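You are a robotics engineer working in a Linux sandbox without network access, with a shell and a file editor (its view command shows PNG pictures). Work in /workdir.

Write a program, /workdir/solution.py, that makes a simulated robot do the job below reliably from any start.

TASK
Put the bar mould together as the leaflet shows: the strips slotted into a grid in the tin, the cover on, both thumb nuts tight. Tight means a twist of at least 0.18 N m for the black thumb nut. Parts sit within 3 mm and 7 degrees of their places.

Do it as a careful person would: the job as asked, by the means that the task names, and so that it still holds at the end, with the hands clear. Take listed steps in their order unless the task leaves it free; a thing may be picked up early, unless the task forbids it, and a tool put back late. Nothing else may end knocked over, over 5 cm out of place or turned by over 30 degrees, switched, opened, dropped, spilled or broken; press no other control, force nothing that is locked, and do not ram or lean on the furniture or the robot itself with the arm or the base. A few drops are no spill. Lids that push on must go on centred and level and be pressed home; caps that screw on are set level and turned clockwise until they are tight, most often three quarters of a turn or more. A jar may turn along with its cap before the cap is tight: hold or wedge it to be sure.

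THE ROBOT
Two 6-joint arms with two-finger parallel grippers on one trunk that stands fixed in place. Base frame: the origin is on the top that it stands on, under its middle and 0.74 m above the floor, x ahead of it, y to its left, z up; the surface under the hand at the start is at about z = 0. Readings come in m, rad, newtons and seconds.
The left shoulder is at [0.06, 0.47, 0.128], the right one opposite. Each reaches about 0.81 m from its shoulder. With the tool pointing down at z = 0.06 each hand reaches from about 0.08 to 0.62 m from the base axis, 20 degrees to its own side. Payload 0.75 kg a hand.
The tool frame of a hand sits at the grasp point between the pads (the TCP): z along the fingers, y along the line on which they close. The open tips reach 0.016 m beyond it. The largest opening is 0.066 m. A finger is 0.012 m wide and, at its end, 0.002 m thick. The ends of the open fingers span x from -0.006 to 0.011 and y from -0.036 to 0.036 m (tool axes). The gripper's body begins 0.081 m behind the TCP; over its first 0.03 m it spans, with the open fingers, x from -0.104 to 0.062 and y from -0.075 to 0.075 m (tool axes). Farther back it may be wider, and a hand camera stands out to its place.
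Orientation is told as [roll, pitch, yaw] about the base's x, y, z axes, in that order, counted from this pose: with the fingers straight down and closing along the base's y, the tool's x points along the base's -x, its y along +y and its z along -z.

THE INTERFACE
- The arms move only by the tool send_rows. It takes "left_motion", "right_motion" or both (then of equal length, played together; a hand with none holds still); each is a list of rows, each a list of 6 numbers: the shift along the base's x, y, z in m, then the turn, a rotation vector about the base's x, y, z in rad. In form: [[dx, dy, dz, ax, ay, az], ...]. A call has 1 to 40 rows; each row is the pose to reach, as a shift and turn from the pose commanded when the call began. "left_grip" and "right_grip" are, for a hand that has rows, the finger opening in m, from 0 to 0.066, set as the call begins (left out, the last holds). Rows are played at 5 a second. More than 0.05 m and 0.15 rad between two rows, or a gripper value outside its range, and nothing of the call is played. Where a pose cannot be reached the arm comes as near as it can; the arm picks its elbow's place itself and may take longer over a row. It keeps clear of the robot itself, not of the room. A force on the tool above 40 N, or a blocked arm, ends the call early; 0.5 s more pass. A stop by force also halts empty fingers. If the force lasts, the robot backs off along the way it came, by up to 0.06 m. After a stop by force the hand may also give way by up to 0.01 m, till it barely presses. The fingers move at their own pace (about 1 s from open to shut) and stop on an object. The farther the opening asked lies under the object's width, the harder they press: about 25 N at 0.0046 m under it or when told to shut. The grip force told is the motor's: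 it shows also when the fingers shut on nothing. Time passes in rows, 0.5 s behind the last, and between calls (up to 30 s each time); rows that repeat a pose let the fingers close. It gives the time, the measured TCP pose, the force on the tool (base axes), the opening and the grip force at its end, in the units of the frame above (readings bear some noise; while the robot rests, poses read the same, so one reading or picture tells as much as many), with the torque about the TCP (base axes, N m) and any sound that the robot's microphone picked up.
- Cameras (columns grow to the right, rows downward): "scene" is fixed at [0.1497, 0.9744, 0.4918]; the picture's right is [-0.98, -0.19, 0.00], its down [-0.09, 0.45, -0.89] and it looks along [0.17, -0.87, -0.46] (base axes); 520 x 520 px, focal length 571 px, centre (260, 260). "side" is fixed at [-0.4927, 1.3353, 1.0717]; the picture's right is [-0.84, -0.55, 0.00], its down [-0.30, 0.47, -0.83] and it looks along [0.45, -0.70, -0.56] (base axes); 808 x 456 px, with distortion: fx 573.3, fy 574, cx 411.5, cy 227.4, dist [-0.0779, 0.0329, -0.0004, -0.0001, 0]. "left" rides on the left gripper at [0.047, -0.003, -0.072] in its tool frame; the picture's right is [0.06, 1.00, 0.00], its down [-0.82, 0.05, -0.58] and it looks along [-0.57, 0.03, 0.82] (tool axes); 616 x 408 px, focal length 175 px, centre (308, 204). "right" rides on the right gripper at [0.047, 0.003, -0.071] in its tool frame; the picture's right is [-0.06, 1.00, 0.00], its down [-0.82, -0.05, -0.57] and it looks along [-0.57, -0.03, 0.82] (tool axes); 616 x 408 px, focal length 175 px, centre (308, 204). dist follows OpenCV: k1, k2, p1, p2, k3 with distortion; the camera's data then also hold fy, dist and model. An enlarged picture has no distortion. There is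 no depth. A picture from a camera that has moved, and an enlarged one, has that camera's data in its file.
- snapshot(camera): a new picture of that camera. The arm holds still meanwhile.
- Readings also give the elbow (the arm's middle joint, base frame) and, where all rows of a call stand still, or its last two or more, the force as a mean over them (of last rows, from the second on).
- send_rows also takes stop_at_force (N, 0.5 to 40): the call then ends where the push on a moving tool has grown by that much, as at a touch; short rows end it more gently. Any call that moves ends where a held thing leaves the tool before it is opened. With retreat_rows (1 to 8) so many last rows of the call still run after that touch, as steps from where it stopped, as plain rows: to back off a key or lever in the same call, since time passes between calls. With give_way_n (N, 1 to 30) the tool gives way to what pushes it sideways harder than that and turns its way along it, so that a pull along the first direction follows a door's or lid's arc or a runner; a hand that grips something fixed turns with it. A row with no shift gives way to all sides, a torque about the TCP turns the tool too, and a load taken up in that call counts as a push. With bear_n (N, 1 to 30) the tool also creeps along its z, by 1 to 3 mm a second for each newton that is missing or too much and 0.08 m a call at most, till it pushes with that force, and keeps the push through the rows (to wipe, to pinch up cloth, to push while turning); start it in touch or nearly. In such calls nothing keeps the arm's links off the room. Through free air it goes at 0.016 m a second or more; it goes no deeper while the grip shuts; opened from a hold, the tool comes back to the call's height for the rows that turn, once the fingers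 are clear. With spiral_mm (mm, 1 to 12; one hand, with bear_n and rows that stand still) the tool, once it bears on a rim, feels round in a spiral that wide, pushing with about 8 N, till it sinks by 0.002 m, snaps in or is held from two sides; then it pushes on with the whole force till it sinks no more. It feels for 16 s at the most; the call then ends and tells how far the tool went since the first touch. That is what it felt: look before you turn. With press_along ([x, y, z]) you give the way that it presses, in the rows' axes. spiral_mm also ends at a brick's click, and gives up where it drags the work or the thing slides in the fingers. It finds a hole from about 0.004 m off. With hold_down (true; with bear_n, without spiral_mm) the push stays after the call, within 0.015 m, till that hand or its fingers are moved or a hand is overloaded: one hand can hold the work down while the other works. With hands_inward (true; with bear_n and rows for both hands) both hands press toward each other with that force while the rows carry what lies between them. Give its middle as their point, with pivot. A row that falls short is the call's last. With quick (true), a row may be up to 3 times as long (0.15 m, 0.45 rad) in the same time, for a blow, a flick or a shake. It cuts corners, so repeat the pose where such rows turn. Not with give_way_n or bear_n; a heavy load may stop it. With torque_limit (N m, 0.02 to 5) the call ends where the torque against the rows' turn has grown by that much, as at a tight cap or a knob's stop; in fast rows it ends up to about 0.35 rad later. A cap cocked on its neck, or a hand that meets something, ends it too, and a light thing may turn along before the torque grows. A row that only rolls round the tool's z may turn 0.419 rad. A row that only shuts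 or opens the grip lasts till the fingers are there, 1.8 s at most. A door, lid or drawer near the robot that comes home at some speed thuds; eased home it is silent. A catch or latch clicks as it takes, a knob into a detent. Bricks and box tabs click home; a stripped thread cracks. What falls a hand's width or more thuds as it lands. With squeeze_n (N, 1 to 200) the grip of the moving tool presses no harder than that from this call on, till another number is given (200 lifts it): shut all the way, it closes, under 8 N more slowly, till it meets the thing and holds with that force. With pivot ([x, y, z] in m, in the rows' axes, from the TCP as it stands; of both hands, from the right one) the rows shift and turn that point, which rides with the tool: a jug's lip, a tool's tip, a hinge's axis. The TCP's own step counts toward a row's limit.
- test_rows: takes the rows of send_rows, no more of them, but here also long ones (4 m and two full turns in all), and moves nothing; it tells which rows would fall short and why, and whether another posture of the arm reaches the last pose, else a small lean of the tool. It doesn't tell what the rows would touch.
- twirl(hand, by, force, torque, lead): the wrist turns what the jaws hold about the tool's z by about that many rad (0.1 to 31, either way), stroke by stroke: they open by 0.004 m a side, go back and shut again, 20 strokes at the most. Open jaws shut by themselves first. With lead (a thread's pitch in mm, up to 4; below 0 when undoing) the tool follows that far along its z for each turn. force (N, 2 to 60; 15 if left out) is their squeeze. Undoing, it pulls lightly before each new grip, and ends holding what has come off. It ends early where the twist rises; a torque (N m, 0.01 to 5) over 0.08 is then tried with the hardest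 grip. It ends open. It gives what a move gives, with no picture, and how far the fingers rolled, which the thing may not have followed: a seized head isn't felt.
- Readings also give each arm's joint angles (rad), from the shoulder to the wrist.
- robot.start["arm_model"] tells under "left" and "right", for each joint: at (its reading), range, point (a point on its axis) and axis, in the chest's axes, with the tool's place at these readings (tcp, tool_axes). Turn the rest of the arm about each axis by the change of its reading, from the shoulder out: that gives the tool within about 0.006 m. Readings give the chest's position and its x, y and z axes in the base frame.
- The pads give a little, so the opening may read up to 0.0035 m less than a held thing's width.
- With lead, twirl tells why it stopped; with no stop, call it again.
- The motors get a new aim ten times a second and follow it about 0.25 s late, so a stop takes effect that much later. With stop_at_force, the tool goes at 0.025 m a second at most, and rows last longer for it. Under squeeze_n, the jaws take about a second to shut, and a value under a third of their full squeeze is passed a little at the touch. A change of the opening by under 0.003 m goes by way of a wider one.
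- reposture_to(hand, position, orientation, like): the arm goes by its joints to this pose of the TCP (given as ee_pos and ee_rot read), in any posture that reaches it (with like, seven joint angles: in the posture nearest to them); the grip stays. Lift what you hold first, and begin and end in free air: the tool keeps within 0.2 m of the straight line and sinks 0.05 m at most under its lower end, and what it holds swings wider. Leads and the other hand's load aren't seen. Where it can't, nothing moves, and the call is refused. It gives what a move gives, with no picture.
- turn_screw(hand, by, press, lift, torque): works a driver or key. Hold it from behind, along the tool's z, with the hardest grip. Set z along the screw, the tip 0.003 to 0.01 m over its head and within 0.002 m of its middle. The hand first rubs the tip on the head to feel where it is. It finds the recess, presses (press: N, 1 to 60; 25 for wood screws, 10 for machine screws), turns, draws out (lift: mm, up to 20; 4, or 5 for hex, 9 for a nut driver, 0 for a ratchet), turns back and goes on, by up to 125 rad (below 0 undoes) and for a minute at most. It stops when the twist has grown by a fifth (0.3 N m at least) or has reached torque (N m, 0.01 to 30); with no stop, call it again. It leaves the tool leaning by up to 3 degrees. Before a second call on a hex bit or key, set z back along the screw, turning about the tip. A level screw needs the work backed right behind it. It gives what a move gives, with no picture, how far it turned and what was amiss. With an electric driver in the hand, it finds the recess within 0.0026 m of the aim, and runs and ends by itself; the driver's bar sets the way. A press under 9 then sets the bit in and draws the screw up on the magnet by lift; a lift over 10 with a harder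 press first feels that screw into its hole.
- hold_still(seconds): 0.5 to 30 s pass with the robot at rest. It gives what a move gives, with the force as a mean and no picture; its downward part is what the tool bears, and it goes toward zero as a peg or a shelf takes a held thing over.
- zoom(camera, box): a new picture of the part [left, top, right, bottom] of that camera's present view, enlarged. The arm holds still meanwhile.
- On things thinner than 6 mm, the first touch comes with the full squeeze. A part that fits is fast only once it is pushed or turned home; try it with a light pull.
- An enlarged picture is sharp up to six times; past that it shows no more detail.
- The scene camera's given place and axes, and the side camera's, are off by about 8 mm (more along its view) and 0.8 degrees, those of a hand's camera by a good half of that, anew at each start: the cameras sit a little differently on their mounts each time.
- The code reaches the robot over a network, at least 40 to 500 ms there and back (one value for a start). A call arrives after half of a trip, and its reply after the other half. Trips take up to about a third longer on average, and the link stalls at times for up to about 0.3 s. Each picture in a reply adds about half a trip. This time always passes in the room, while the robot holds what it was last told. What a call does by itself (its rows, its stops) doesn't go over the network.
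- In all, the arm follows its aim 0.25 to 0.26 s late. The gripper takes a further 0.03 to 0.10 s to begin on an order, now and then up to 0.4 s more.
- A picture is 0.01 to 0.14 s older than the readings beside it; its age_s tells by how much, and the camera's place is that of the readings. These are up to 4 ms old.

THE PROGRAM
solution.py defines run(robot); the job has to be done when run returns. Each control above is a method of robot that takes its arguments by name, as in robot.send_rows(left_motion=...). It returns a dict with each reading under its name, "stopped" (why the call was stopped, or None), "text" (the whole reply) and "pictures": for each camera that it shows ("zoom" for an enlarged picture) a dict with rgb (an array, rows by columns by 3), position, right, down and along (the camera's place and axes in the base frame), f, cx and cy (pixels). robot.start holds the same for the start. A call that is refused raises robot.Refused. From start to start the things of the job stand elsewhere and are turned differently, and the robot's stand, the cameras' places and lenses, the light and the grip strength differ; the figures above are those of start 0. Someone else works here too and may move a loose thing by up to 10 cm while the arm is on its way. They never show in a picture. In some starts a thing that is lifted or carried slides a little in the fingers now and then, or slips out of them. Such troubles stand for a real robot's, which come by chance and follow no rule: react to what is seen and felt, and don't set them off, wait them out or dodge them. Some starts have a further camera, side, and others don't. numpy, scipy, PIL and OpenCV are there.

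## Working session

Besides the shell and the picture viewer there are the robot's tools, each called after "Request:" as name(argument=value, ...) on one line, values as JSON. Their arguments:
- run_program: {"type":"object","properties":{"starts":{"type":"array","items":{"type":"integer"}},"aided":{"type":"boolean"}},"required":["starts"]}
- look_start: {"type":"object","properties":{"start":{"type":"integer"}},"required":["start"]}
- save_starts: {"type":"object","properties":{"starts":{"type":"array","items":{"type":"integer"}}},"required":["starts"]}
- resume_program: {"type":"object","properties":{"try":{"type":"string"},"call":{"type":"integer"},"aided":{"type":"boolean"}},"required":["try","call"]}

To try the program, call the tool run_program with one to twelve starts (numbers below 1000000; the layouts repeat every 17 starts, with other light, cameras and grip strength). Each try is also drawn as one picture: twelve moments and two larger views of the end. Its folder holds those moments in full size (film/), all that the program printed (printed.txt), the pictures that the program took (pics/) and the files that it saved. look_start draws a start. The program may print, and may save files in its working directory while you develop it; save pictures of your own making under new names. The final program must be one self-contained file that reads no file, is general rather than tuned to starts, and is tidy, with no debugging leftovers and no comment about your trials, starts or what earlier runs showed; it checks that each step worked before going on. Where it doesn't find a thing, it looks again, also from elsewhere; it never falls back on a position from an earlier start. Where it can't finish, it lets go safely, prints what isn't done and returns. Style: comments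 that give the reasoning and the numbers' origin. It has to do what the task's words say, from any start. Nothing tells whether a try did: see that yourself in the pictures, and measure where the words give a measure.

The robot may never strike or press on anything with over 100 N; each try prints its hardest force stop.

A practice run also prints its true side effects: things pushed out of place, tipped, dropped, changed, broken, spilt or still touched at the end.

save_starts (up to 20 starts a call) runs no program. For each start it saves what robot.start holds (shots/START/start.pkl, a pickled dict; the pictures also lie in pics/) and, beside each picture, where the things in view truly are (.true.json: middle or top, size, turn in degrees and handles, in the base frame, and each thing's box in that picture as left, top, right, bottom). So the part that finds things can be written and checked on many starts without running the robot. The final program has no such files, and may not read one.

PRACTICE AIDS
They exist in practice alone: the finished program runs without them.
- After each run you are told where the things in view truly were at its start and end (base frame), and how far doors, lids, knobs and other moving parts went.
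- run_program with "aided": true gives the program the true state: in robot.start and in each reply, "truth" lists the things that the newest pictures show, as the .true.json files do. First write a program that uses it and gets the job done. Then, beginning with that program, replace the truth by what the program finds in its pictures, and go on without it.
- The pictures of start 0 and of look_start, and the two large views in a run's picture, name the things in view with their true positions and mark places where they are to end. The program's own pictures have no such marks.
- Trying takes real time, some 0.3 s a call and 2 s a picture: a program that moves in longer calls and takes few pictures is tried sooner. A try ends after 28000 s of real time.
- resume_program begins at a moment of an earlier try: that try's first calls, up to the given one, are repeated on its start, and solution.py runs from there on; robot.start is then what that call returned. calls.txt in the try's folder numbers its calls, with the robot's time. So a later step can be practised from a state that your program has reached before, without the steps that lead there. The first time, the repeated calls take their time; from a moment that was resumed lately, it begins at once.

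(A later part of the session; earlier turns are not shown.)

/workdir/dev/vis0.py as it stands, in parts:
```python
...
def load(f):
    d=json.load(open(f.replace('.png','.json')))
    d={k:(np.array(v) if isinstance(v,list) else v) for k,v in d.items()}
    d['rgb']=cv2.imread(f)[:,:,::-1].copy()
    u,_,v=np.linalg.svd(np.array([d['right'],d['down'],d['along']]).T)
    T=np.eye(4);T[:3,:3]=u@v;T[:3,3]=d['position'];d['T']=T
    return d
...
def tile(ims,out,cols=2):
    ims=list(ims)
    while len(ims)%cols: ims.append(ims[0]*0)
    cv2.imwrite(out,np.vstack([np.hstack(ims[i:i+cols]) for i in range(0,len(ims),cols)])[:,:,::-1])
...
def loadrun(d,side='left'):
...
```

```bash
cd /workdir; cat dev/ex_base.py dev/kin0.py dev/vis0.py dev/ex3.py; cat mont.py
```

```text
import numpy as np, pickle, time
from scipy.spatial.transform import Rotation as Rot
R0=np.diag([-1.,1.,-1.])
def RR(yaw=0,pitch=0,roll=0):
    # pitch/roll in the yawed frame
    return Rot.from_euler('xyz',np.radians([roll,pitch,yaw])).as_matrix()@R0
LOG=[];VERB=False
class Rec:
    def __init__(s,robot): s.r=robot; s.start=robot.start; s.Refused=robot.Refused; s.n=0; s.keep('start',{},robot.start)
    def keep(s,name,kw,r):
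        d={k:v for k,v in r.items() if k not in('pictures','scene','left','right','side')}
        d['pictures']={c:{k:v for k,v in p.items() if k!='rgb'} for c,p in r.get('pictures',{}).items()}
        LOG.append((name,kw,d))
    def __getattr__(s,name):
        def f(**kw):
            r=getattr(s.r,name)(**kw); s.keep(name,kw,r); return r
        return f
class Arm:
    def __init__(s,robot,side):
        s.robot=robot;s.side=side;s.read(robot.start);s.cp=s.p.copy();s.cR=s.R.copy()
    def read(s,r):
        s.p=np.array(r[s.side+'_ee_pos']);s.R=Rot.from_euler('xyz',r[s.side+'_ee_rot']).as_matrix()@R0;s.last=r
    def move(s,pt,Rt=None,grip=None,step=0.03,hold=0,**kw):
        if Rt is None: Rt=s.cR
        d=np.array(pt)-s.cp; rv=Rot.from_matrix(Rt@s.cR.T).as_rotvec()
        n=int(max(np.linalg.norm(d)/step,np.linalg.norm(rv)/0.12))+1
        rows=[[float(x) for x in np.r_[d,rv]*min(1,(i+1)/n)] for i in range(n+hold)]
        if grip is not None: kw[s.side+'_grip']=grip
        kw[s.side+'_motion']=rows
        r=s.robot.send_rows(**kw)
        s.cp=np.array(pt,float);s.cR=Rt;s.read(r)
        if VERB: print(s.side,'cmd',s.cp.round(4),'err',((s.p-s.cp)*1000).round(1),np.degrees(Rot.from_matrix(s.R@s.cR.T).as_rotvec()).round(2),'F',r[s.side+'_force'],'w',r[s.side+'_width'],r[s.side+'_finger_force'],r['stopped'])
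        return r
    def snap(s): return s.robot.snapshot(camera=s.side)['pictures'][s.side]
    def zoom(s,box): return s.robot.zoom(camera=s.side,box=box)['pictures']['zoom']
def run(robot):
    robot=Rec(robot)
    try: job(robot,Arm(robot,'left'),Arm(robot,'right'))
    finally: pickle.dump(LOG,open('log.pkl','wb'))
def settle(A,p,R,n=4,**kw):
    p=np.array(p,float)
    A.move(p+(A.cp-A.p)*0,R,**kw)
    for i in range(n):
        e=p-A.p; rv=Rot.from_matrix(R@A.R.T).as_rotvec()
        if np.linalg.norm(e)<0.001 and np.linalg.norm(rv)<0.005: break
        A.move(A.cp+e,Rot.from_rotvec(rv).as_matrix()@A.cR)
def tr(r,name):
    print('   truth',[(t['centre'],t['yaw'],t['tilt'],t['foot_top_z']) for t in r.get('truth',[]) if name in t['name']])
import numpy as np, pickle
from scipy.spatial.transform import Rotation as Rot
np.set_printoptions(precision=4,suppress=True,linewidth=170)
R0=np.diag([-1.,1.,-1.])
class Kin:
    def __init__(s,start,side):
        m=start['arm_model'][side]; s.idx=[0,1,3,4,5,6]
        ch=np.array([0,0,round(start['chest position'][2],3)])
        s.q0=np.array(m['at'])[s.idx]; s.P=np.array(m['point'])[s.idx]+ch; A=np.array(m['axis'])[s.idx]; s.A=A/np.linalg.norm(A,axis=1)[:,None]
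        s.t=np.array(m['tcp'])+ch; u,_,v=np.linalg.svd(np.array(m['tool_axes']).T); s.R=u@v
    def fk(s,q,jac=False):
        R=np.eye(3);t=np.zeros(3);ax=[];pt=[]
        for i in range(6):
            a=R@s.A[i];p=R@s.P[i]+t;ax.append(a);pt.append(p)
            Q=Rot.from_rotvec(a*(q[i]-s.q0[i])).as_matrix()
            R=Q@R;t=Q@(t-p)+p
        p=R@s.t+t;R=R@s.R
        if jac: return p,R,np.array([np.r_[np.cross(a,p-c),a] for a,c in zip(ax,pt)]).T
        return p,R
    def ik(s,p,R,q):
        q=np.array(q,float)
        for _ in range(30):
            a,B,J=s.fk(q,True);e=np.r_[p-a,Rot.from_matrix(R@B.T).as_rotvec()]
            q+=np.linalg.solve(J.T@J+1e-8*np.eye(6),J.T@e)
            if abs(e).max()<1e-7:break
        return q
def rd(r,side):
    return np.array(r[side+'_ee_pos']),Rot.from_euler('xyz',r[side+'_ee_rot']).as_matrix()@R0,np.array(r[side+'_joint angles'])[[0,1,3,4,5,6]]
import numpy as np, cv2, json, glob
from scipy.spatial.transform import Rotation as Rot
from scipy.optimize import least_squares
from scipy import ndimage as ndi
np.set_printoptions(precision=4,suppress=True,linewidth=170)
def load(f):
    d=json.load(open(f.replace('.png','.json')))
    d={k:(np.array(v) if isinstance(v,list) else v) for k,v in d.items()}
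    d['rgb']=cv2.imread(f)[:,:,::-1].copy()
    u,_,v=np.linalg.svd(np.array([d['right'],d['down'],d['along']]).T)
    T=np.eye(4);T[:3,:3]=u@v;T[:3,3]=d['position'];d['T']=T
    return d
def proj(pic,T,X):
    c=(np.asarray(X,float)-T[:3,3])@T[:3,:3]
    return c[...,:2]/c[...,2:]*pic['f']+[pic['cx']-.5,pic['cy']-.5]
def back(pic,T,uv,z):
    d=T[:3,:3]@np.r_[(uv[0]-pic['cx']+.5)/pic['f'],(uv[1]-pic['cy']+.5)/pic['f'],1]
    return T[:3,3]+d*(z-T[2,3])/d[2]
def nudge(T,x):
    U=T.copy();U[:3,:3]=Rot.from_rotvec(x[3:]).as_matrix()@T[:3,:3];U[:3,3]+=x[:3];return U
def crops(items,out,half=22,sc=7,cols=5):
    tiles=[]
    for pic,uv in items:
        u,v=int(round(uv[0])),int(round(uv[1]))
        im=cv2.copyMakeBorder(pic['rgb'],half+50,half+50,half+50,half+50,0)[v+50:v+51+2*half,u+50:u+51+2*half]
        im=cv2.resize(im,None,fx=sc,fy=sc,interpolation=cv2.INTER_CUBIC)
        c=((np.array(uv)-[u-half,v-half]+.5)*sc).astype(int)
        cv2.drawMarker(im,tuple(map(int,c)),(255,0,0),0,9,1)
        cv2.putText(im,'%.0f,%.0f'%tuple(uv),(2,14),0,.5,(255,255,0));tiles.append(im)
    while len(tiles)%cols: tiles.append(tiles[0]*0)
    cv2.imwrite(out,np.vstack([np.hstack(tiles[i:i+cols]) for i in range(0,len(tiles),cols)])[:,:,::-1])
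def seg(a,b,out,step=0.003):
    a,b=np.array(a,float),np.array(b,float);n=max(int(np.linalg.norm(b-a)/step),2)
    t=(np.arange(n)+.5)/n
    X=a+t[:,None]*(b-a);d=(b-a)/np.linalg.norm(b-a)
    return np.c_[X,np.tile(d,(n,1)),np.tile(out,(n,1))]
def normals(pic,T,E):
    p=proj(pic,T,E[:,:3]);t=proj(pic,T,E[:,:3]+1e-4*E[:,3:6])-p;t/=np.linalg.norm(t,axis=1)[:,None]
    n=np.c_[-t[:,1],t[:,0]];o=proj(pic,T,E[:,:3]+1e-4*E[:,6:9])-p
    n*=np.sign((n*o).sum(1))[:,None]
    return p,t,n
def profiles(F,p,t,n,s,w=2):
    acc=0
    for k in range(-w,w+1):
        q=(p[:,None]+n[:,None]*s[None,:,None]+k*t[:,None]).astype(np.float32)
        acc=acc+cv2.remap(F,q[...,0],q[...,1],cv2.INTER_LINEAR,borderMode=cv2.BORDER_REPLICATE)
    return acc/(2*w+1)
def redness(pic):
    f=pic['rgb'].astype(np.float32)
    return np.log((f[...,0]+12)/(f[...,2]+12))
def find(pic,F,T,E,rng,sig,thr):
    p,t,n=normals(pic,T,E);s=np.arange(-rng-3*sig,rng+3*sig+.01,.5)
    D=ndi.gaussian_filter1d(profiles(F,p,t,n,s),sig*2,axis=1,order=1,mode='nearest')*sig*2*2.5
    D[:,np.abs(s)>rng]=0
    k=np.clip(D.argmax(1),1,len(s)-2);i=np.arange(len(k));a,b,c=D[i,k-1],D[i,k],D[i,k+1]
    off=s[k]+.25*(a-c)/np.minimum(a-2*b+c,-1e-9)
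    H,W=F.shape
    dark=cv2.dilate((pic['rgb'].max(2)<60).astype(np.uint8),np.ones((7,7)))
    q=p+n*off[:,None]
    ok=(b>thr)&(q[:,0]>3)&(q[:,0]<W-4)&(q[:,1]>3)&(q[:,1]<H-4)&(((E[:,:3]-T[:3,3])@T[:3,2])>.01)
    ok[ok]&=dark[q[ok,1].astype(int),q[ok,0].astype(int)]==0
    return ok,q,n
def fit(pic,F,T,E,sched,thr=.12):
    for rng,sig,c in sched:
        ok,q,n=find(pic,F,T,E,rng,sig,thr)
        r=least_squares(lambda x:np.r_[((proj(pic,nudge(T,x),E[ok,:3])-q[ok])*n[ok]).sum(1),x[:3]/.004*c,x[3:]/.04*c],np.zeros(6),loss='cauchy',f_scale=c)
        T=nudge(T,r.x)
    return T,ok,q,n,r.fun[:-6]
def draw(pic,T,E,sc=1,q=None):
    im=cv2.resize(pic['rgb'],None,fx=sc,fy=sc,interpolation=cv2.INTER_CUBIC)
    for P,c in((proj(pic,T,E[:,:3]),(255,0,0)),(q,(0,255,0))):
        if P is not None:
            for u in P:
                if abs(u).max()<3000: cv2.circle(im,tuple(int(x) for x in((u+.5)*sc-.5)*16),16,c,-1,cv2.LINE_AA,4)
    return im
def tile(ims,out,cols=2):
    ims=list(ims)
    while len(ims)%cols: ims.append(ims[0]*0)
    cv2.imwrite(out,np.vstack([np.hstack(ims[i:i+cols]) for i in range(0,len(ims),cols)])[:,:,::-1])
import pickle
def loadrun(d,side='left'):
    L=pickle.load(open(d+'/log.pkl','rb'))
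    files=sorted(f for f in glob.glob(d+'/pics/*.png') if not f.split('/')[-1].startswith('000_'))
    out=[];k=0;last=L[0][2]
    for n,kw,r in L[1:]:
        if 'left_ee_pos' in r: last=r
        if n in('zoom','snapshot'):
            p=load(files[k]);p['file']=files[k];p['read']=last;p['camera']=kw['camera'];p['reply']=r;k+=1;out.append(p)
    return L,out
def find2(pic,T,E,rng,sig,thr=.15):
    f=pic['rgb'].astype(np.float32)
    p,t,n=normals(pic,T,E);s=np.arange(-rng-4*sig-1,rng+4*sig+1.01,.5)
    Pr=profiles(f,p,t,n,s)
    red=np.log((Pr[...,0]+12)/(Pr[...,2]+12))
    D=ndi.gaussian_filter1d(red,sig*2,axis=1,order=1,mode='nearest')*sig*2*2.5
    lum=Pr.mean(2);inside=np.roll(lum,int(4*sig),1)
    D[:,np.abs(s)>rng]=0;D[inside<60]=0
    k0=D.argmax(1);i=np.arange(len(k0));b0=D[i,k0]
    G=ndi.gaussian_filter1d(Pr[...,0]-KB*Pr[...,2],sig*2,axis=1,order=1,mode='nearest')
    G[np.abs(s[None]-s[k0][:,None])>2.01*sig]=0
    k=np.clip(G.argmax(1),1,len(s)-2);a,b,c=G[i,k-1],G[i,k],G[i,k+1]
    off=s[k]+.25*(a-c)/np.minimum(a-2*b+c,-1e-9)
    H,W=f.shape[:2]
    q=p+n*off[:,None]
    ok=(b0>thr)&(a>0)&(c>0)&(q[:,0]>3)&(q[:,0]<W-4)&(q[:,1]>3)&(q[:,1]<H-4)&(((E[:,:3]-T[:3,3])@T[:3,2])>.01)
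    return ok,q,n
KB=1.3
def fit2(pic,T,E,sched):
    for rng,sig,c in sched:
        ok,q,n=find2(pic,T,E,rng,sig)
        r=least_squares(lambda x:np.r_[((proj(pic,nudge(T,x),E[ok,:3])-q[ok])*n[ok]).sum(1),x[:3]/.004*c,x[3:]/.04*c],np.zeros(6),loss='cauchy',f_scale=c)
        T=nudge(T,r.x)
    return T,ok,q,n,r.fun[:-6]
def tin(d,C):
    a,b,w,l,ze=d;z=.04;E=[]
    def S(p,q,o,n): 
        e=seg(p,q,o,np.linalg.norm(np.subtract(p,q))/(n+.5));e[:,:3]+=C;E.append(e)
    for s in(1,-1):
        S((s*a,-.092,z),(s*a,.092,z),(s,0,0),60)
        S((-.028,s*l,ze),(.028,s*l,ze),(0,s,0),20)
        for k in(1,-1):
            S((k*.034,s*b,z),(k*.06,s*b,z),(0,s,0),10)
            S((k*w,s*.102,ze),(k*w,s*.126,ze),(k,0,0),10)
    return np.vstack(E)
d0=np.array([.067,.099,.03,.128,.04])
def job(robot,L,Rr):
    st=[t for t in robot.start['truth'] if 'slotted' in t['name']]
    xs=[t['centre'][0] for t in st if 'long' in t['name']]
    rack=np.array([min(xs)+0.126,st[0]['centre'][1],0]);tin=rack-[0,0.265,0]
    if Rr.p[1]>-0.3: Rr.move([0.33,-0.3,0.25],RR(0))
    rng=np.random.default_rng(0)
    W=[103,0,513,272]
    def look(p,R,**kw):
        L.move(p,R,hold=3,**kw);L.zoom(W)
    look(tin+[0,0,0.2],RR(0));L.snap()
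    for yaw,th,off in((0,0,(-0.016,0,0.085)),(90,22,(0,-0.016,0.085)),(-90,22,(0,0.016,0.085))):
        look(tin+[0,0,0.17],RR(yaw,th),grip=0.0)
        for k in range(6):
            d=np.array([0,0.05,0] if yaw==0 else [0.03,0,0])*rng.uniform(-1,1)
            look(tin+off+d+[0,0,rng.uniform(0,0.04)],RR(yaw,th))
        for k in range(8):
            look(tin+off+rng.uniform(-1,1,3)*0.006,RR(yaw+rng.uniform(-2,2),th+rng.uniform(-2,2),rng.uniform(-2,2)))
        L.move(tin+[0,0,0.17],RR(yaw,th));L.move(tin+[0,0,0.17],RR(0,0))
    look(rack+[0,0,0.2],RR(0),grip=0.066);L.snap()
    for x,th in((-0.09,22),(0.018,0),(0.126,0)):
        look(rack+[x,-0.016,0.15],RR(90,th),grip=0.02)
        look(rack+[x,-0.016,0.07],RR(90,th),grip=0.02)
    L.move(rack+[0,0,0.2],RR(0))
import sys
from PIL import Image, ImageDraw
def mont(files,out,cols=2,scale=1.0,rot=False):
    ims=[Image.open(f).convert('RGB') for f in files]
    if rot: ims=[i.rotate(180) for i in ims]
    ims=[i.resize((int(i.width*scale),int(i.height*scale)),Image.LANCZOS) for i in ims]
    w=max(i.width for i in ims);h=max(i.height for i in ims)
    rows=(len(ims)+cols-1)//cols
    W=Image.new('RGB',(w*cols,h*rows))
    for k,i in enumerate(ims):
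        ImageDraw.Draw(i).text((3,3),'/'.join(files[k].split('/')[-3::2])[-40:],fill=(255,255,0))
        W.paste(i,(w*(k%cols),h*(k//cols)))
    W.save(out)
if __name__=='__main__':
    a=sys.argv[1:]
    out=a[0];cols=int(a[1]);scale=float(a[2]);rot=False
    if scale<0: scale=-scale;rot=True
    mont(a[3:],out,cols,scale,rot)
```

```bash
cd /workdir; ls runs/005_start2/pics | head -130 | tr '\n' ' '; ls start0/pics; python3 mont.py tmp/a.png 2 1 runs/005_start2/pics/00{1,3}_zoom.png runs/005_start2/pics/0{20,48,51,55}_*.png
```

```text
000_left.json 000_left.png 000_right.json 000_right.png 000_scene.json 000_scene.png 000_side.json 000_side.png 002_zoom.json 002_zoom.png 003_left.json 003_left.png 006_zoom.json 006_zoom.png 008_zoom.json 008_zoom.png 010_zoom.json 010_zoom.png 013_zoom.json 013_zoom.png 015_zoom.json 015_zoom.png 017_zoom.json 017_zoom.png 020_zoom.json 020_zoom.png 022_zoom.json 022_zoom.png 024_zoom.json 024_zoom.png 027_zoom.json 027_zoom.png 029_zoom.json 029_zoom.png 031_zoom.json 031_zoom.png 034_zoom.json 034_zoom.png 036_zoom.json 036_zoom.png 038_zoom.json 038_zoom.png 043_zoom.json 043_zoom.png 046_zoom.json 046_zoom.png 048_zoom.json 048_zoom.png 051_zoom.json 051_zoom.png 053_zoom.json 053_zoom.png 055_zoom.json 055_zoom.png 058_zoom.json 058_zoom.png 060_zoom.json 060_zoom.png 062_zoom.json 062_zoom.png 065_zoom.json 065_zoom.png 067_zoom.json 067_zoom.png 069_zoom.json 069_zoom.png 072_zoom.json 072_zoom.png 074_zoom.json 074_zoom.png 076_zoom.json 076_zoom.png 082_zoom.json 082_zoom.png 084_zoom.json 084_zoom.png 086_zoom.json 086_zoom.png 089_zoom.json 089_zoom.png 091_zoom.json 091_zoom.png 093_zoom.json 093_zoom.png 096_zoom.json 096_zoom.png 098_zoom.json 098_zoom.png 100_zoom.json 100_zoom.png 103_zoom.json 103_zoom.png 105_zoom.json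 105_zoom.png 107_zoom.json 107_zoom.png 110_zoom.json 110_zoom.png 112_zoom.json 112_zoom.png 114_zoom.json 114_zoom.png 119_zoom.json 119_zoom.png 120_left.json 120_left.png 123_zoom.json 123_zoom.png 125_zoom.json 125_zoom.png 127_zoom.json 127_zoom.png 130_zoom.json 130_zoom.png 132_zoom.json 132_zoom.png 134_zoom.json 134_zoom.png 000_left.json
000_left.png
000_right.json
000_right.png
000_scene.json
000_scene.png
000_side.json
000_side.pngTraceback (most recent call last):
  File "/workdir/mont.py", line 18, in <module>
    mont(a[3:],out,cols,scale,rot)
    ~~~~^^^^^^^^^^^^^^^^^^^^^^^^^^
  File "/workdir/mont.py", line 4, in mont
    ims=[Image.open(f).convert('RGB') for f in files]
         ~~~~~~~~~~^^^
    fp = builtins.open(filename, "rb")
FileNotFoundError: [Errno 2] No such file or directory: 'runs/005_start2/pics/001_zoom.png'
```

View /workdir/start0/pics/000_scene.png

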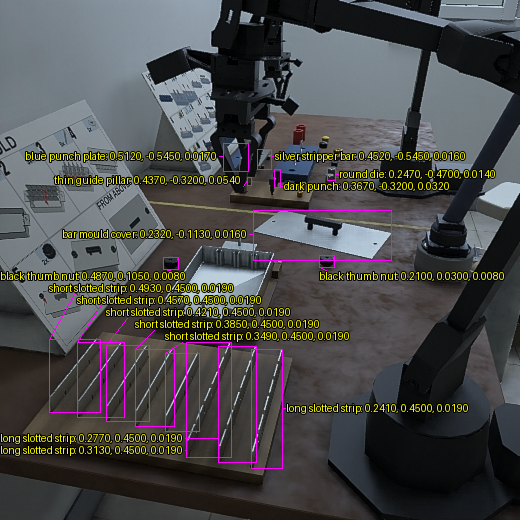

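View /workdir/tmp/a.png

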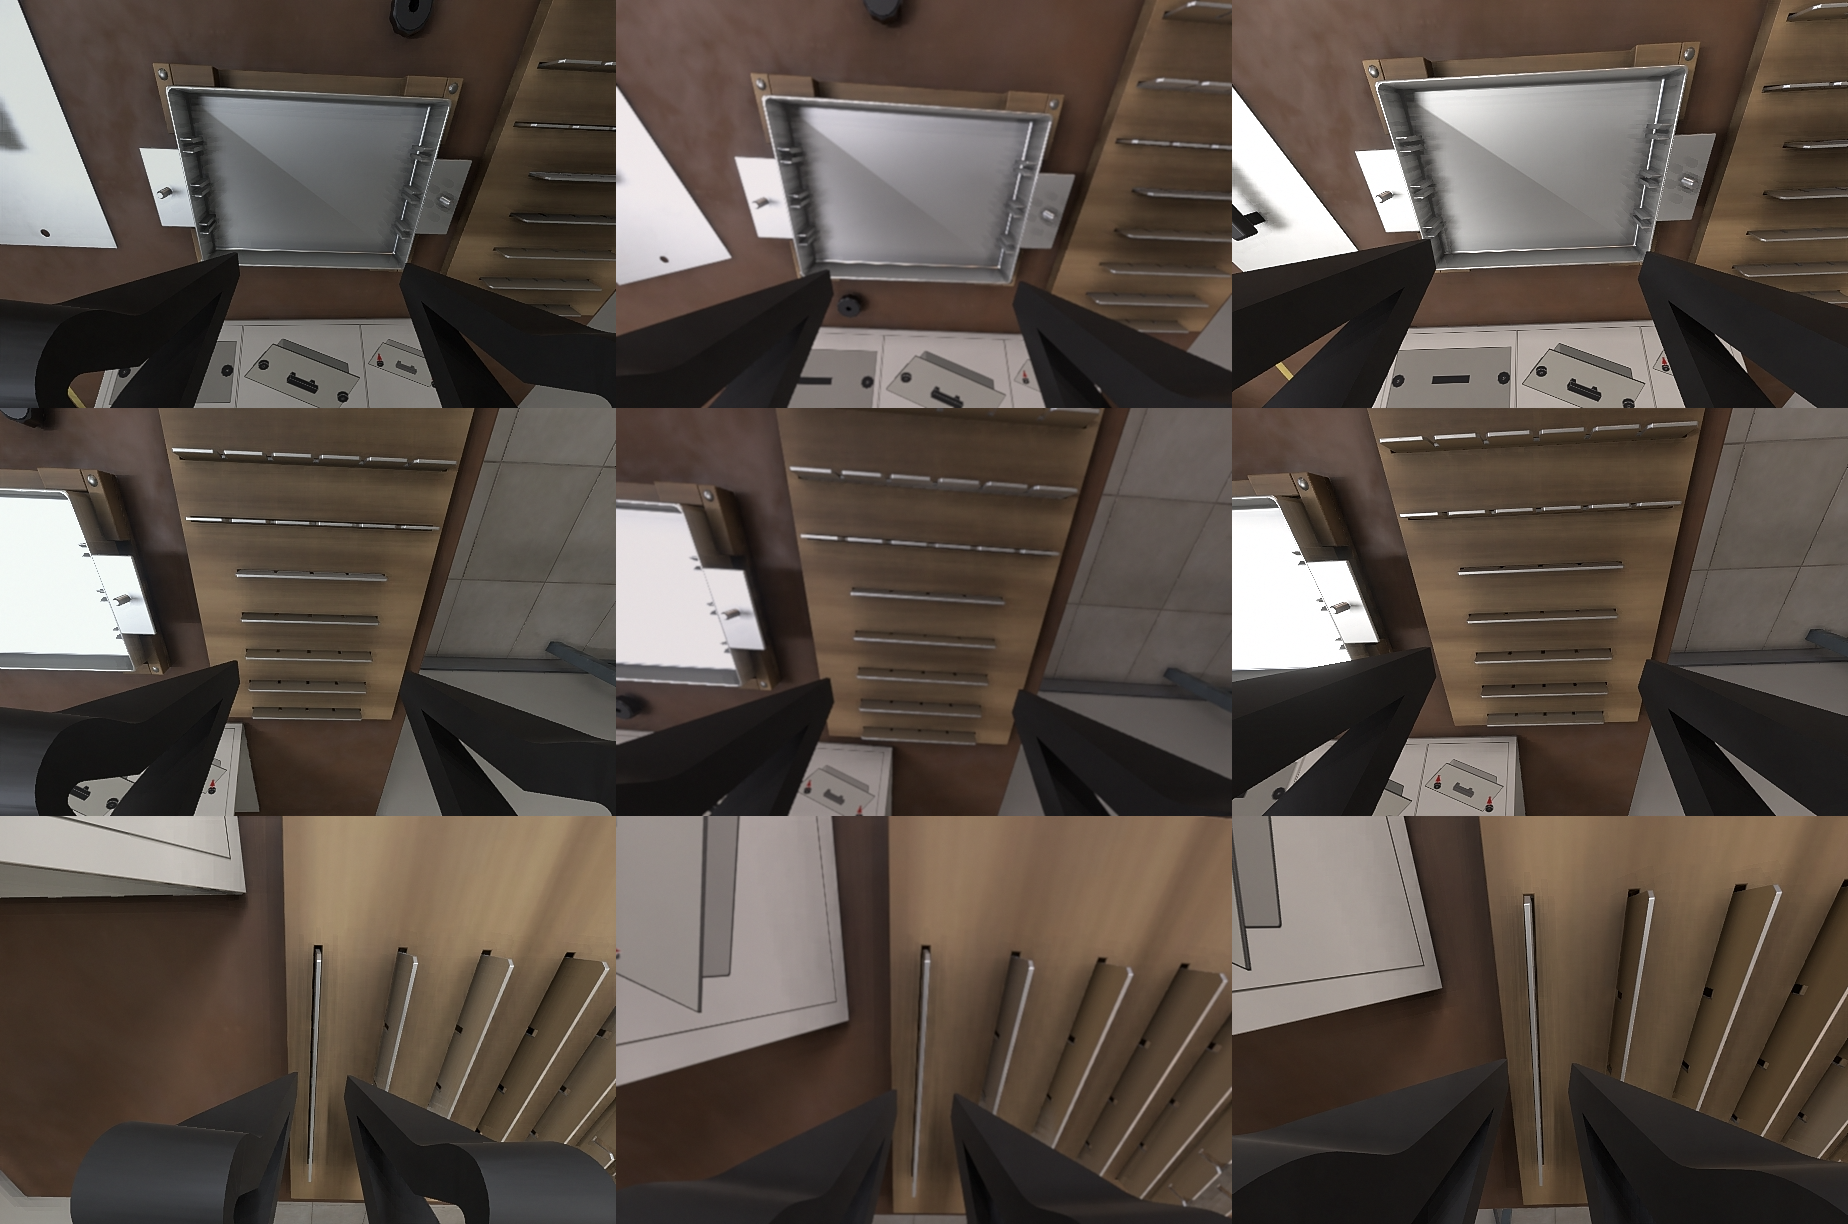

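```bash
cd /workdir; cat > tmp/f1.py <<'E'
import sys;sys.path.insert(0,'dev')
from vis0 import *
ims=[]
for s in (2,10):
    L,P=loadrun('runs/005_start%d'%s)
    for k in (0,5,54):
        p=P[k];print(k,p['read']['left_width'],p['f'],p['cx'],p['cy'])
        im=(np.clip(p['rgb']/255.,0,1)**0.5*255).astype(np.uint8)
        ims.append(im)
tile(ims,'tmp/a.png',3)
E
python3 tmp/f1.py
```

```text
0 0.0661 263.1 308.0 306.0
5 0.0 263.1 308.0 306.0
54 0.0193 263.1 308.0 306.0
0 0.0662 263.1 308.0 306.0
5 0.0003 263.1 308.0 306.0
54 0.02 263.1 308.0 306.0
```

View /workdir/tmp/a.png

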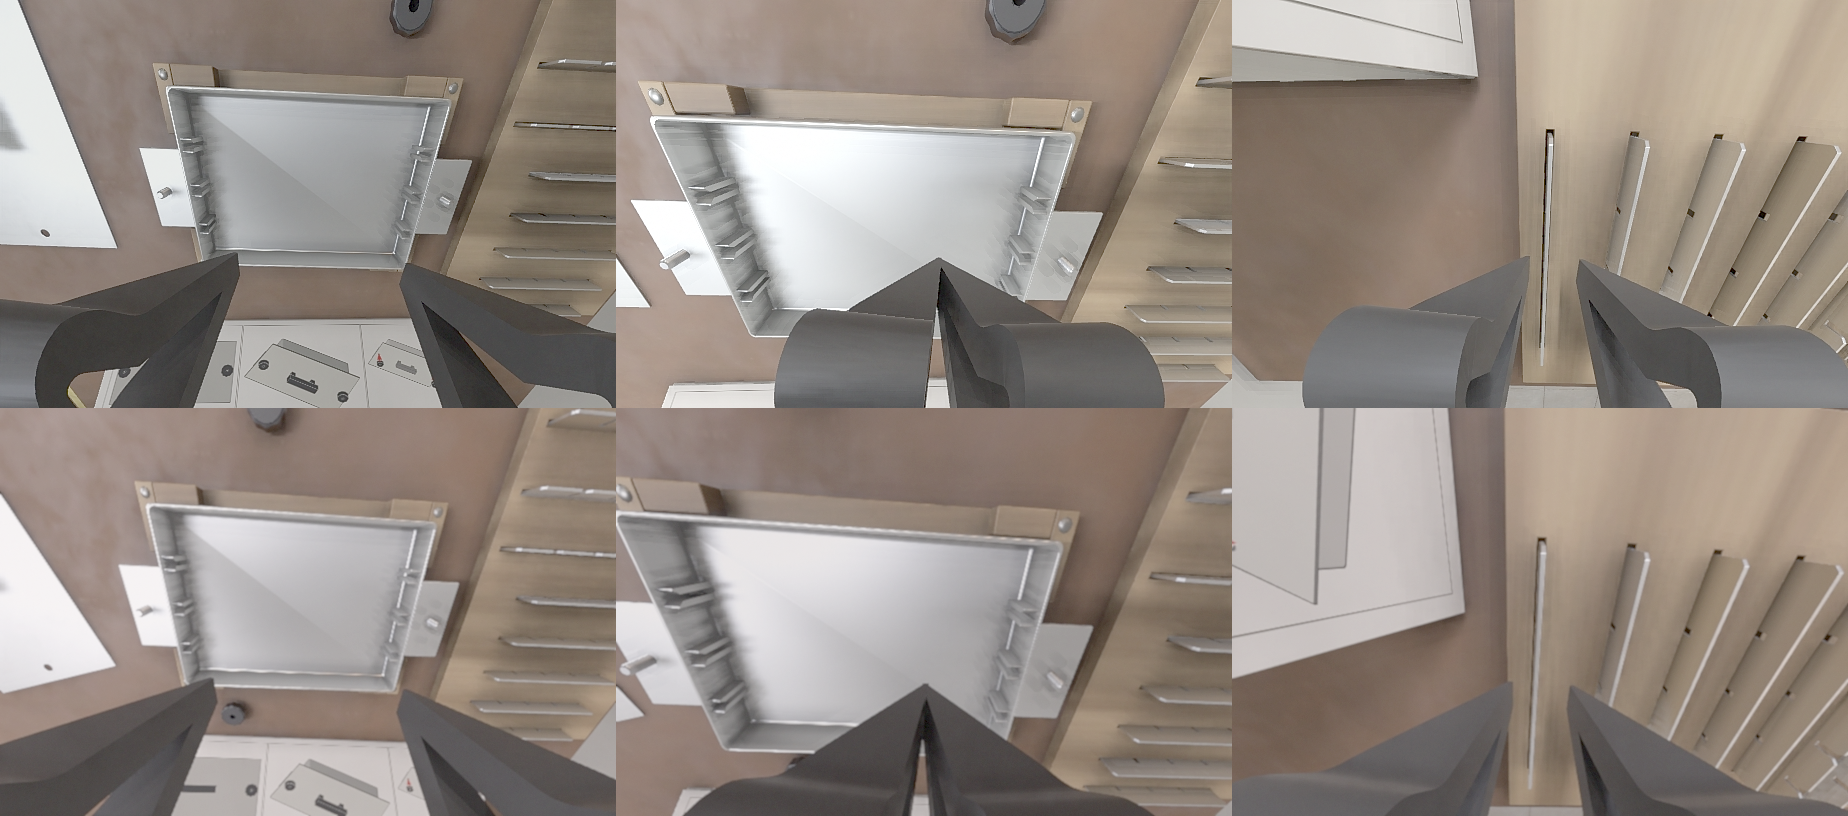

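```bash
cd /workdir; python3 - <<'E'
import pickle
s=pickle.load(open('shots/0/start.pkl','rb'))
print(s.keys())
for side in('left','right'):
    m=s['arm_model'][side]
    for k in m: print(side,k,m[k])
print({k:v for k,v in s['pictures']['left'].items() if k!='rgb'})
L=pickle.load(open('runs/005_start2/log.pkl','rb'))
print(L[1][2]['text'])
print(L[2][2].keys(), L[2][2]['pictures'])
print(L[3][2].keys())
E
cat shots/0/pics/000_scene.true.json | head -c 2500
```

```text
dict_keys(['stopped', 'text', 'clock', 'left_ee_pos', 'left_ee_rot', 'left_force', 'left_torque', 'left_width', 'left_finger_force', 'left_joint angles', 'left_elbow', 'right_ee_pos', 'right_ee_rot', 'right_force', 'right_torque', 'right_width', 'right_finger_force', 'right_joint angles', 'right_elbow', 'chest position', 'chest axes', 'pictures', 'arm_model'])
left at [0.51522, -0.2625, 0.0, 1.70606, -0.00052, 1.71269, 0.51225]
left range [[-3.05433, 3.05433], [-1.81514, 1.22173], [0.0, 0.0], [0.03491, 3.10669], [-3.05433, 3.05433], [-1.8326, 2.19911], [-3.05433, 3.05433]]
left point [[0.06, 0.47, -0.048], [0.06, 0.47, 0.0], [0.06, 0.47, 0.0], [0.0423, 0.48, 0.3052], [0.2149, 0.3822, 0.3306], [0.3013, 0.3334, 0.3432], [0.2999, 0.3342, 0.2385]]
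left axis [[0.0, 0.0, -1.0], [0.4928, 0.8701, 0.0], [0.0, 0.0, 0.0], [0.4928, 0.8701, 0.0], [-0.8631, 0.4888, -0.1268], [0.4927, 0.8702, 0.0005], [0.0126, -0.0077, 0.9999]]
left slides [False, False, False, False, False, False, False]
left tcp [0.2988, 0.3349, 0.1435]
left tool_axes [[-0.9999, 0.0022, 0.0119], [0.0023, 1.0, 0.0077], [-0.0118, 0.0077, -0.9999]]
right at [0.00209, -0.06615, 0.0, 1.73137, -0.00227, 1.49138, -0.00367]
right range [[-3.05433, 3.05433], [-1.81514, 1.22173], [0.0, 0.0], [0.03491, 3.10669], [-3.05433, 3.05433], [-1.8326, 2.19911], [-3.05433, 3.05433]]
right point [[0.06, -0.47, -0.048], [0.06, -0.47, 0.0], [0.06, -0.47, 0.0], [0.0996, -0.4699, 0.3033], [0.2987, -0.4695, 0.2845], [0.3983, -0.4693, 0.275], [0.3967, -0.4695, 0.1703]]
right axis [[0.0, 0.0, 1.0], [-0.0022, 1.0, 0.0], [0.0, 0.0, 0.0], [-0.0022, 1.0, 0.0], [0.9955, 0.0022, -0.0943], [-0.0024, 1.0, -0.0022], [-0.0151, -0.0022, -0.9999]]
right slides [False, False, False, False, False, False, False]
right tcp [0.3953, -0.4697, 0.0753]
right tool_axes [[-0.9999, -0.0051, 0.0143], [-0.0052, 1.0, -0.0021], [-0.0143, -0.0022, -0.9999]]
{'position': array([0.2526, 0.3316, 0.344 ]), 'right': array([-0.0579,  0.9983,  0.0072]), 'down': array([0.8242, 0.0437, 0.5647]), 'along': array([ 0.5634,  0.0385, -0.8253]), 'f': 175.4, 'cx': 308.0, 'cy': 204.0, 'age_s': 0.019}
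clock: 3.3
left_ee_pos: [0.3667, 0.1391, 0.1961]
left_ee_rot: [0.009, 0.005, 0.002]
left_force: [-7.4, 8.2, -2.9]
left_mean force: [-7.03, 7.64, -3.18]
left_torque: [0.0, 0.16, -0.02]
left_width: 0.0661
left_finger_force: 0.0
left_joint angles: [0.824, 0.328, 0.0, 1.23, -0.002, 1.592, 0.826]
left_elbow: [0.1627, 0.3602, 0.3935]
right_ee_pos: [0.3958, -0.4697, 0.2033]
right_ee_rot: [-0.002, 0.012, 0.0]
right_force: [2.7, 0.2, 2.0]
right_mean force: [3.17, -0.25, 2.12]
right_torque: [0.05, 0.21, 0.03]
right_width: 0.0658
right_finger_force: 0.0
right_joint angles: [0.002, -0.066, 0.0, 1.731, -0.002, 1.489, 0.002]
right_elbow: [0.1038, -0.4699, 0.431]
left joints allow a turn about the tool's z of: [3.84, -2.094]
chest position: [0.0001, -0.0, 0.128]
chest axes: [[1.0, 0.0, 0.0], [0.0, 1.0, 0.0], [0.0, 0.0, 1.0]]
dict_keys(['stopped', 'text', '1.50 times; it has an f, cx and cy of its own', 'truth', 'pictures']) {'zoom': {'position': array([0.3197, 0.1359, 0.2684]), 'right': array([-0.0626,  0.9979,  0.0099]), 'down': array([0.8202, 0.0457, 0.5703]), 'along': array([ 0.5687,  0.0439, -0.8214]), 'f': 263.1, 'cx': 308.0, 'cy': 306.0, 'age_s': 0.04}}
dict_keys(['stopped', 'text', 'taken', 'truth', 'pictures'])
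{"time_s": 0.0, "things": [{"name": "long slotted strip", "centre": [0.241, 0.45, 0.019], "size": [0.191, 0.002, 0.03], "yaw": -90.0, "tilt": 0, "foot_top_z": [0.004, 0.034], "box": [251, 349, 282, 468]}, {"name": "long slotted strip", "centre": [0.277, 0.45, 0.019], "size": [0.191, 0.002, 0.03], "yaw": -90.0, "tilt": 0, "foot_top_z": [0.004, 0.034], "box": [218, 346, 256, 462]}, {"name": "long slotted strip", "centre": [0.313, 0.45, 0.019], "size": [0.191, 0.002, 0.03], "yaw": -90.0, "tilt": 0, "foot_top_z": [0.004, 0.034], "box": [186, 342, 231, 457]}, {"name": "short slotted strip", "centre": [0.349, 0.45, 0.019], "size": [0.127, 0.002, 0.03], "yaw": -90.0, "tilt": 0, "foot_top_z": [0.004, 0.034], "box": [165, 353, 199, 431]}, {"name": "short slotted strip", "centre": [0.385, 0.45, 0.019], "size": [0.127, 0.002, 0.03], "yaw": -90.0, "tilt": 0, "foot_top_z": [0.004, 0.034], "box": [135, 349, 174, 426]}, {"name": "short slotted strip", "centre": [0.421, 0.45, 0.019], "size": [0.127, 0.002, 0.03], "yaw": -90.0, "tilt": 0, "foot_top_z": [0.004, 0.034], "box": [106, 345, 149, 421]}, {"name": "short slotted strip", "centre": [0.457, 0.45, 0.019], "size": [0.127, 0.002, 0.03], "yaw": -90.0, "tilt": 0, "foot_top_z": [0.004, 0.034], "box": [77, 342, 124, 417]}, {"name": "short slotted strip", "centre": [0.493, 0.45, 0.019], "size": [0.127, 0.002, 0.03], "yaw": -90.0, "tilt": 0, "foot_top_z": [0.004, 0.034], "box": [49, 339, 100, 412]}, {"name": "bar mould cover", "centre": [0.232, -0.113, 0.016], "size": [0.256, 0.136, 0.032], "yaw": 164.0, "tilt": 0, "foot_top_z": [0.0, 0.032], "box": [253, 210, 391, 260]}, {"name": "black thumb nut", "centre": [0.21, 0.03, 0.008], "size": [0.027, 0.026, 0.016], "yaw": 109.0, "tilt": 0, "foot_top_z": [0.0, 0.016], "box": [319, 255, 334, 267]},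 {"name": "black thumb nut", "centre": [0.487, 0.105, 0.008], "size": [0.027, 0.026, 0.016], "yaw": 39.0, "tilt": 0, "foot_top_z": [0.0, 0.016], "box": [163, 257, 178, 269]}, {"name": "silver stripper bar", "centre": [0.452, -0.545, 0.016], "size": [0.156, 0.028, 0.008], "yaw": -90.0, "tilt": 0, "foot_top_z": [0.012, 0.02], "box": [257, 149, 271, 169]}, {"name": "thin guide pillar", "centre": [0.437, -0.32, 0.054], "size": [0.014, 0.014, 0.099], "yaw": -90.0, "tilt": 0, "foot_top_z": [0.004, 0.103], "box": [247, 177, 251, 185]}, {"name": "dark punch", "centre": [0.367, -0.32, 0.032], "size": [0.016, 0.016, 0.056], "yaw": -90.0, "tilt": 0, "foot_top_z": [0.004, 0.06], "box": [274, 169, 280,
```

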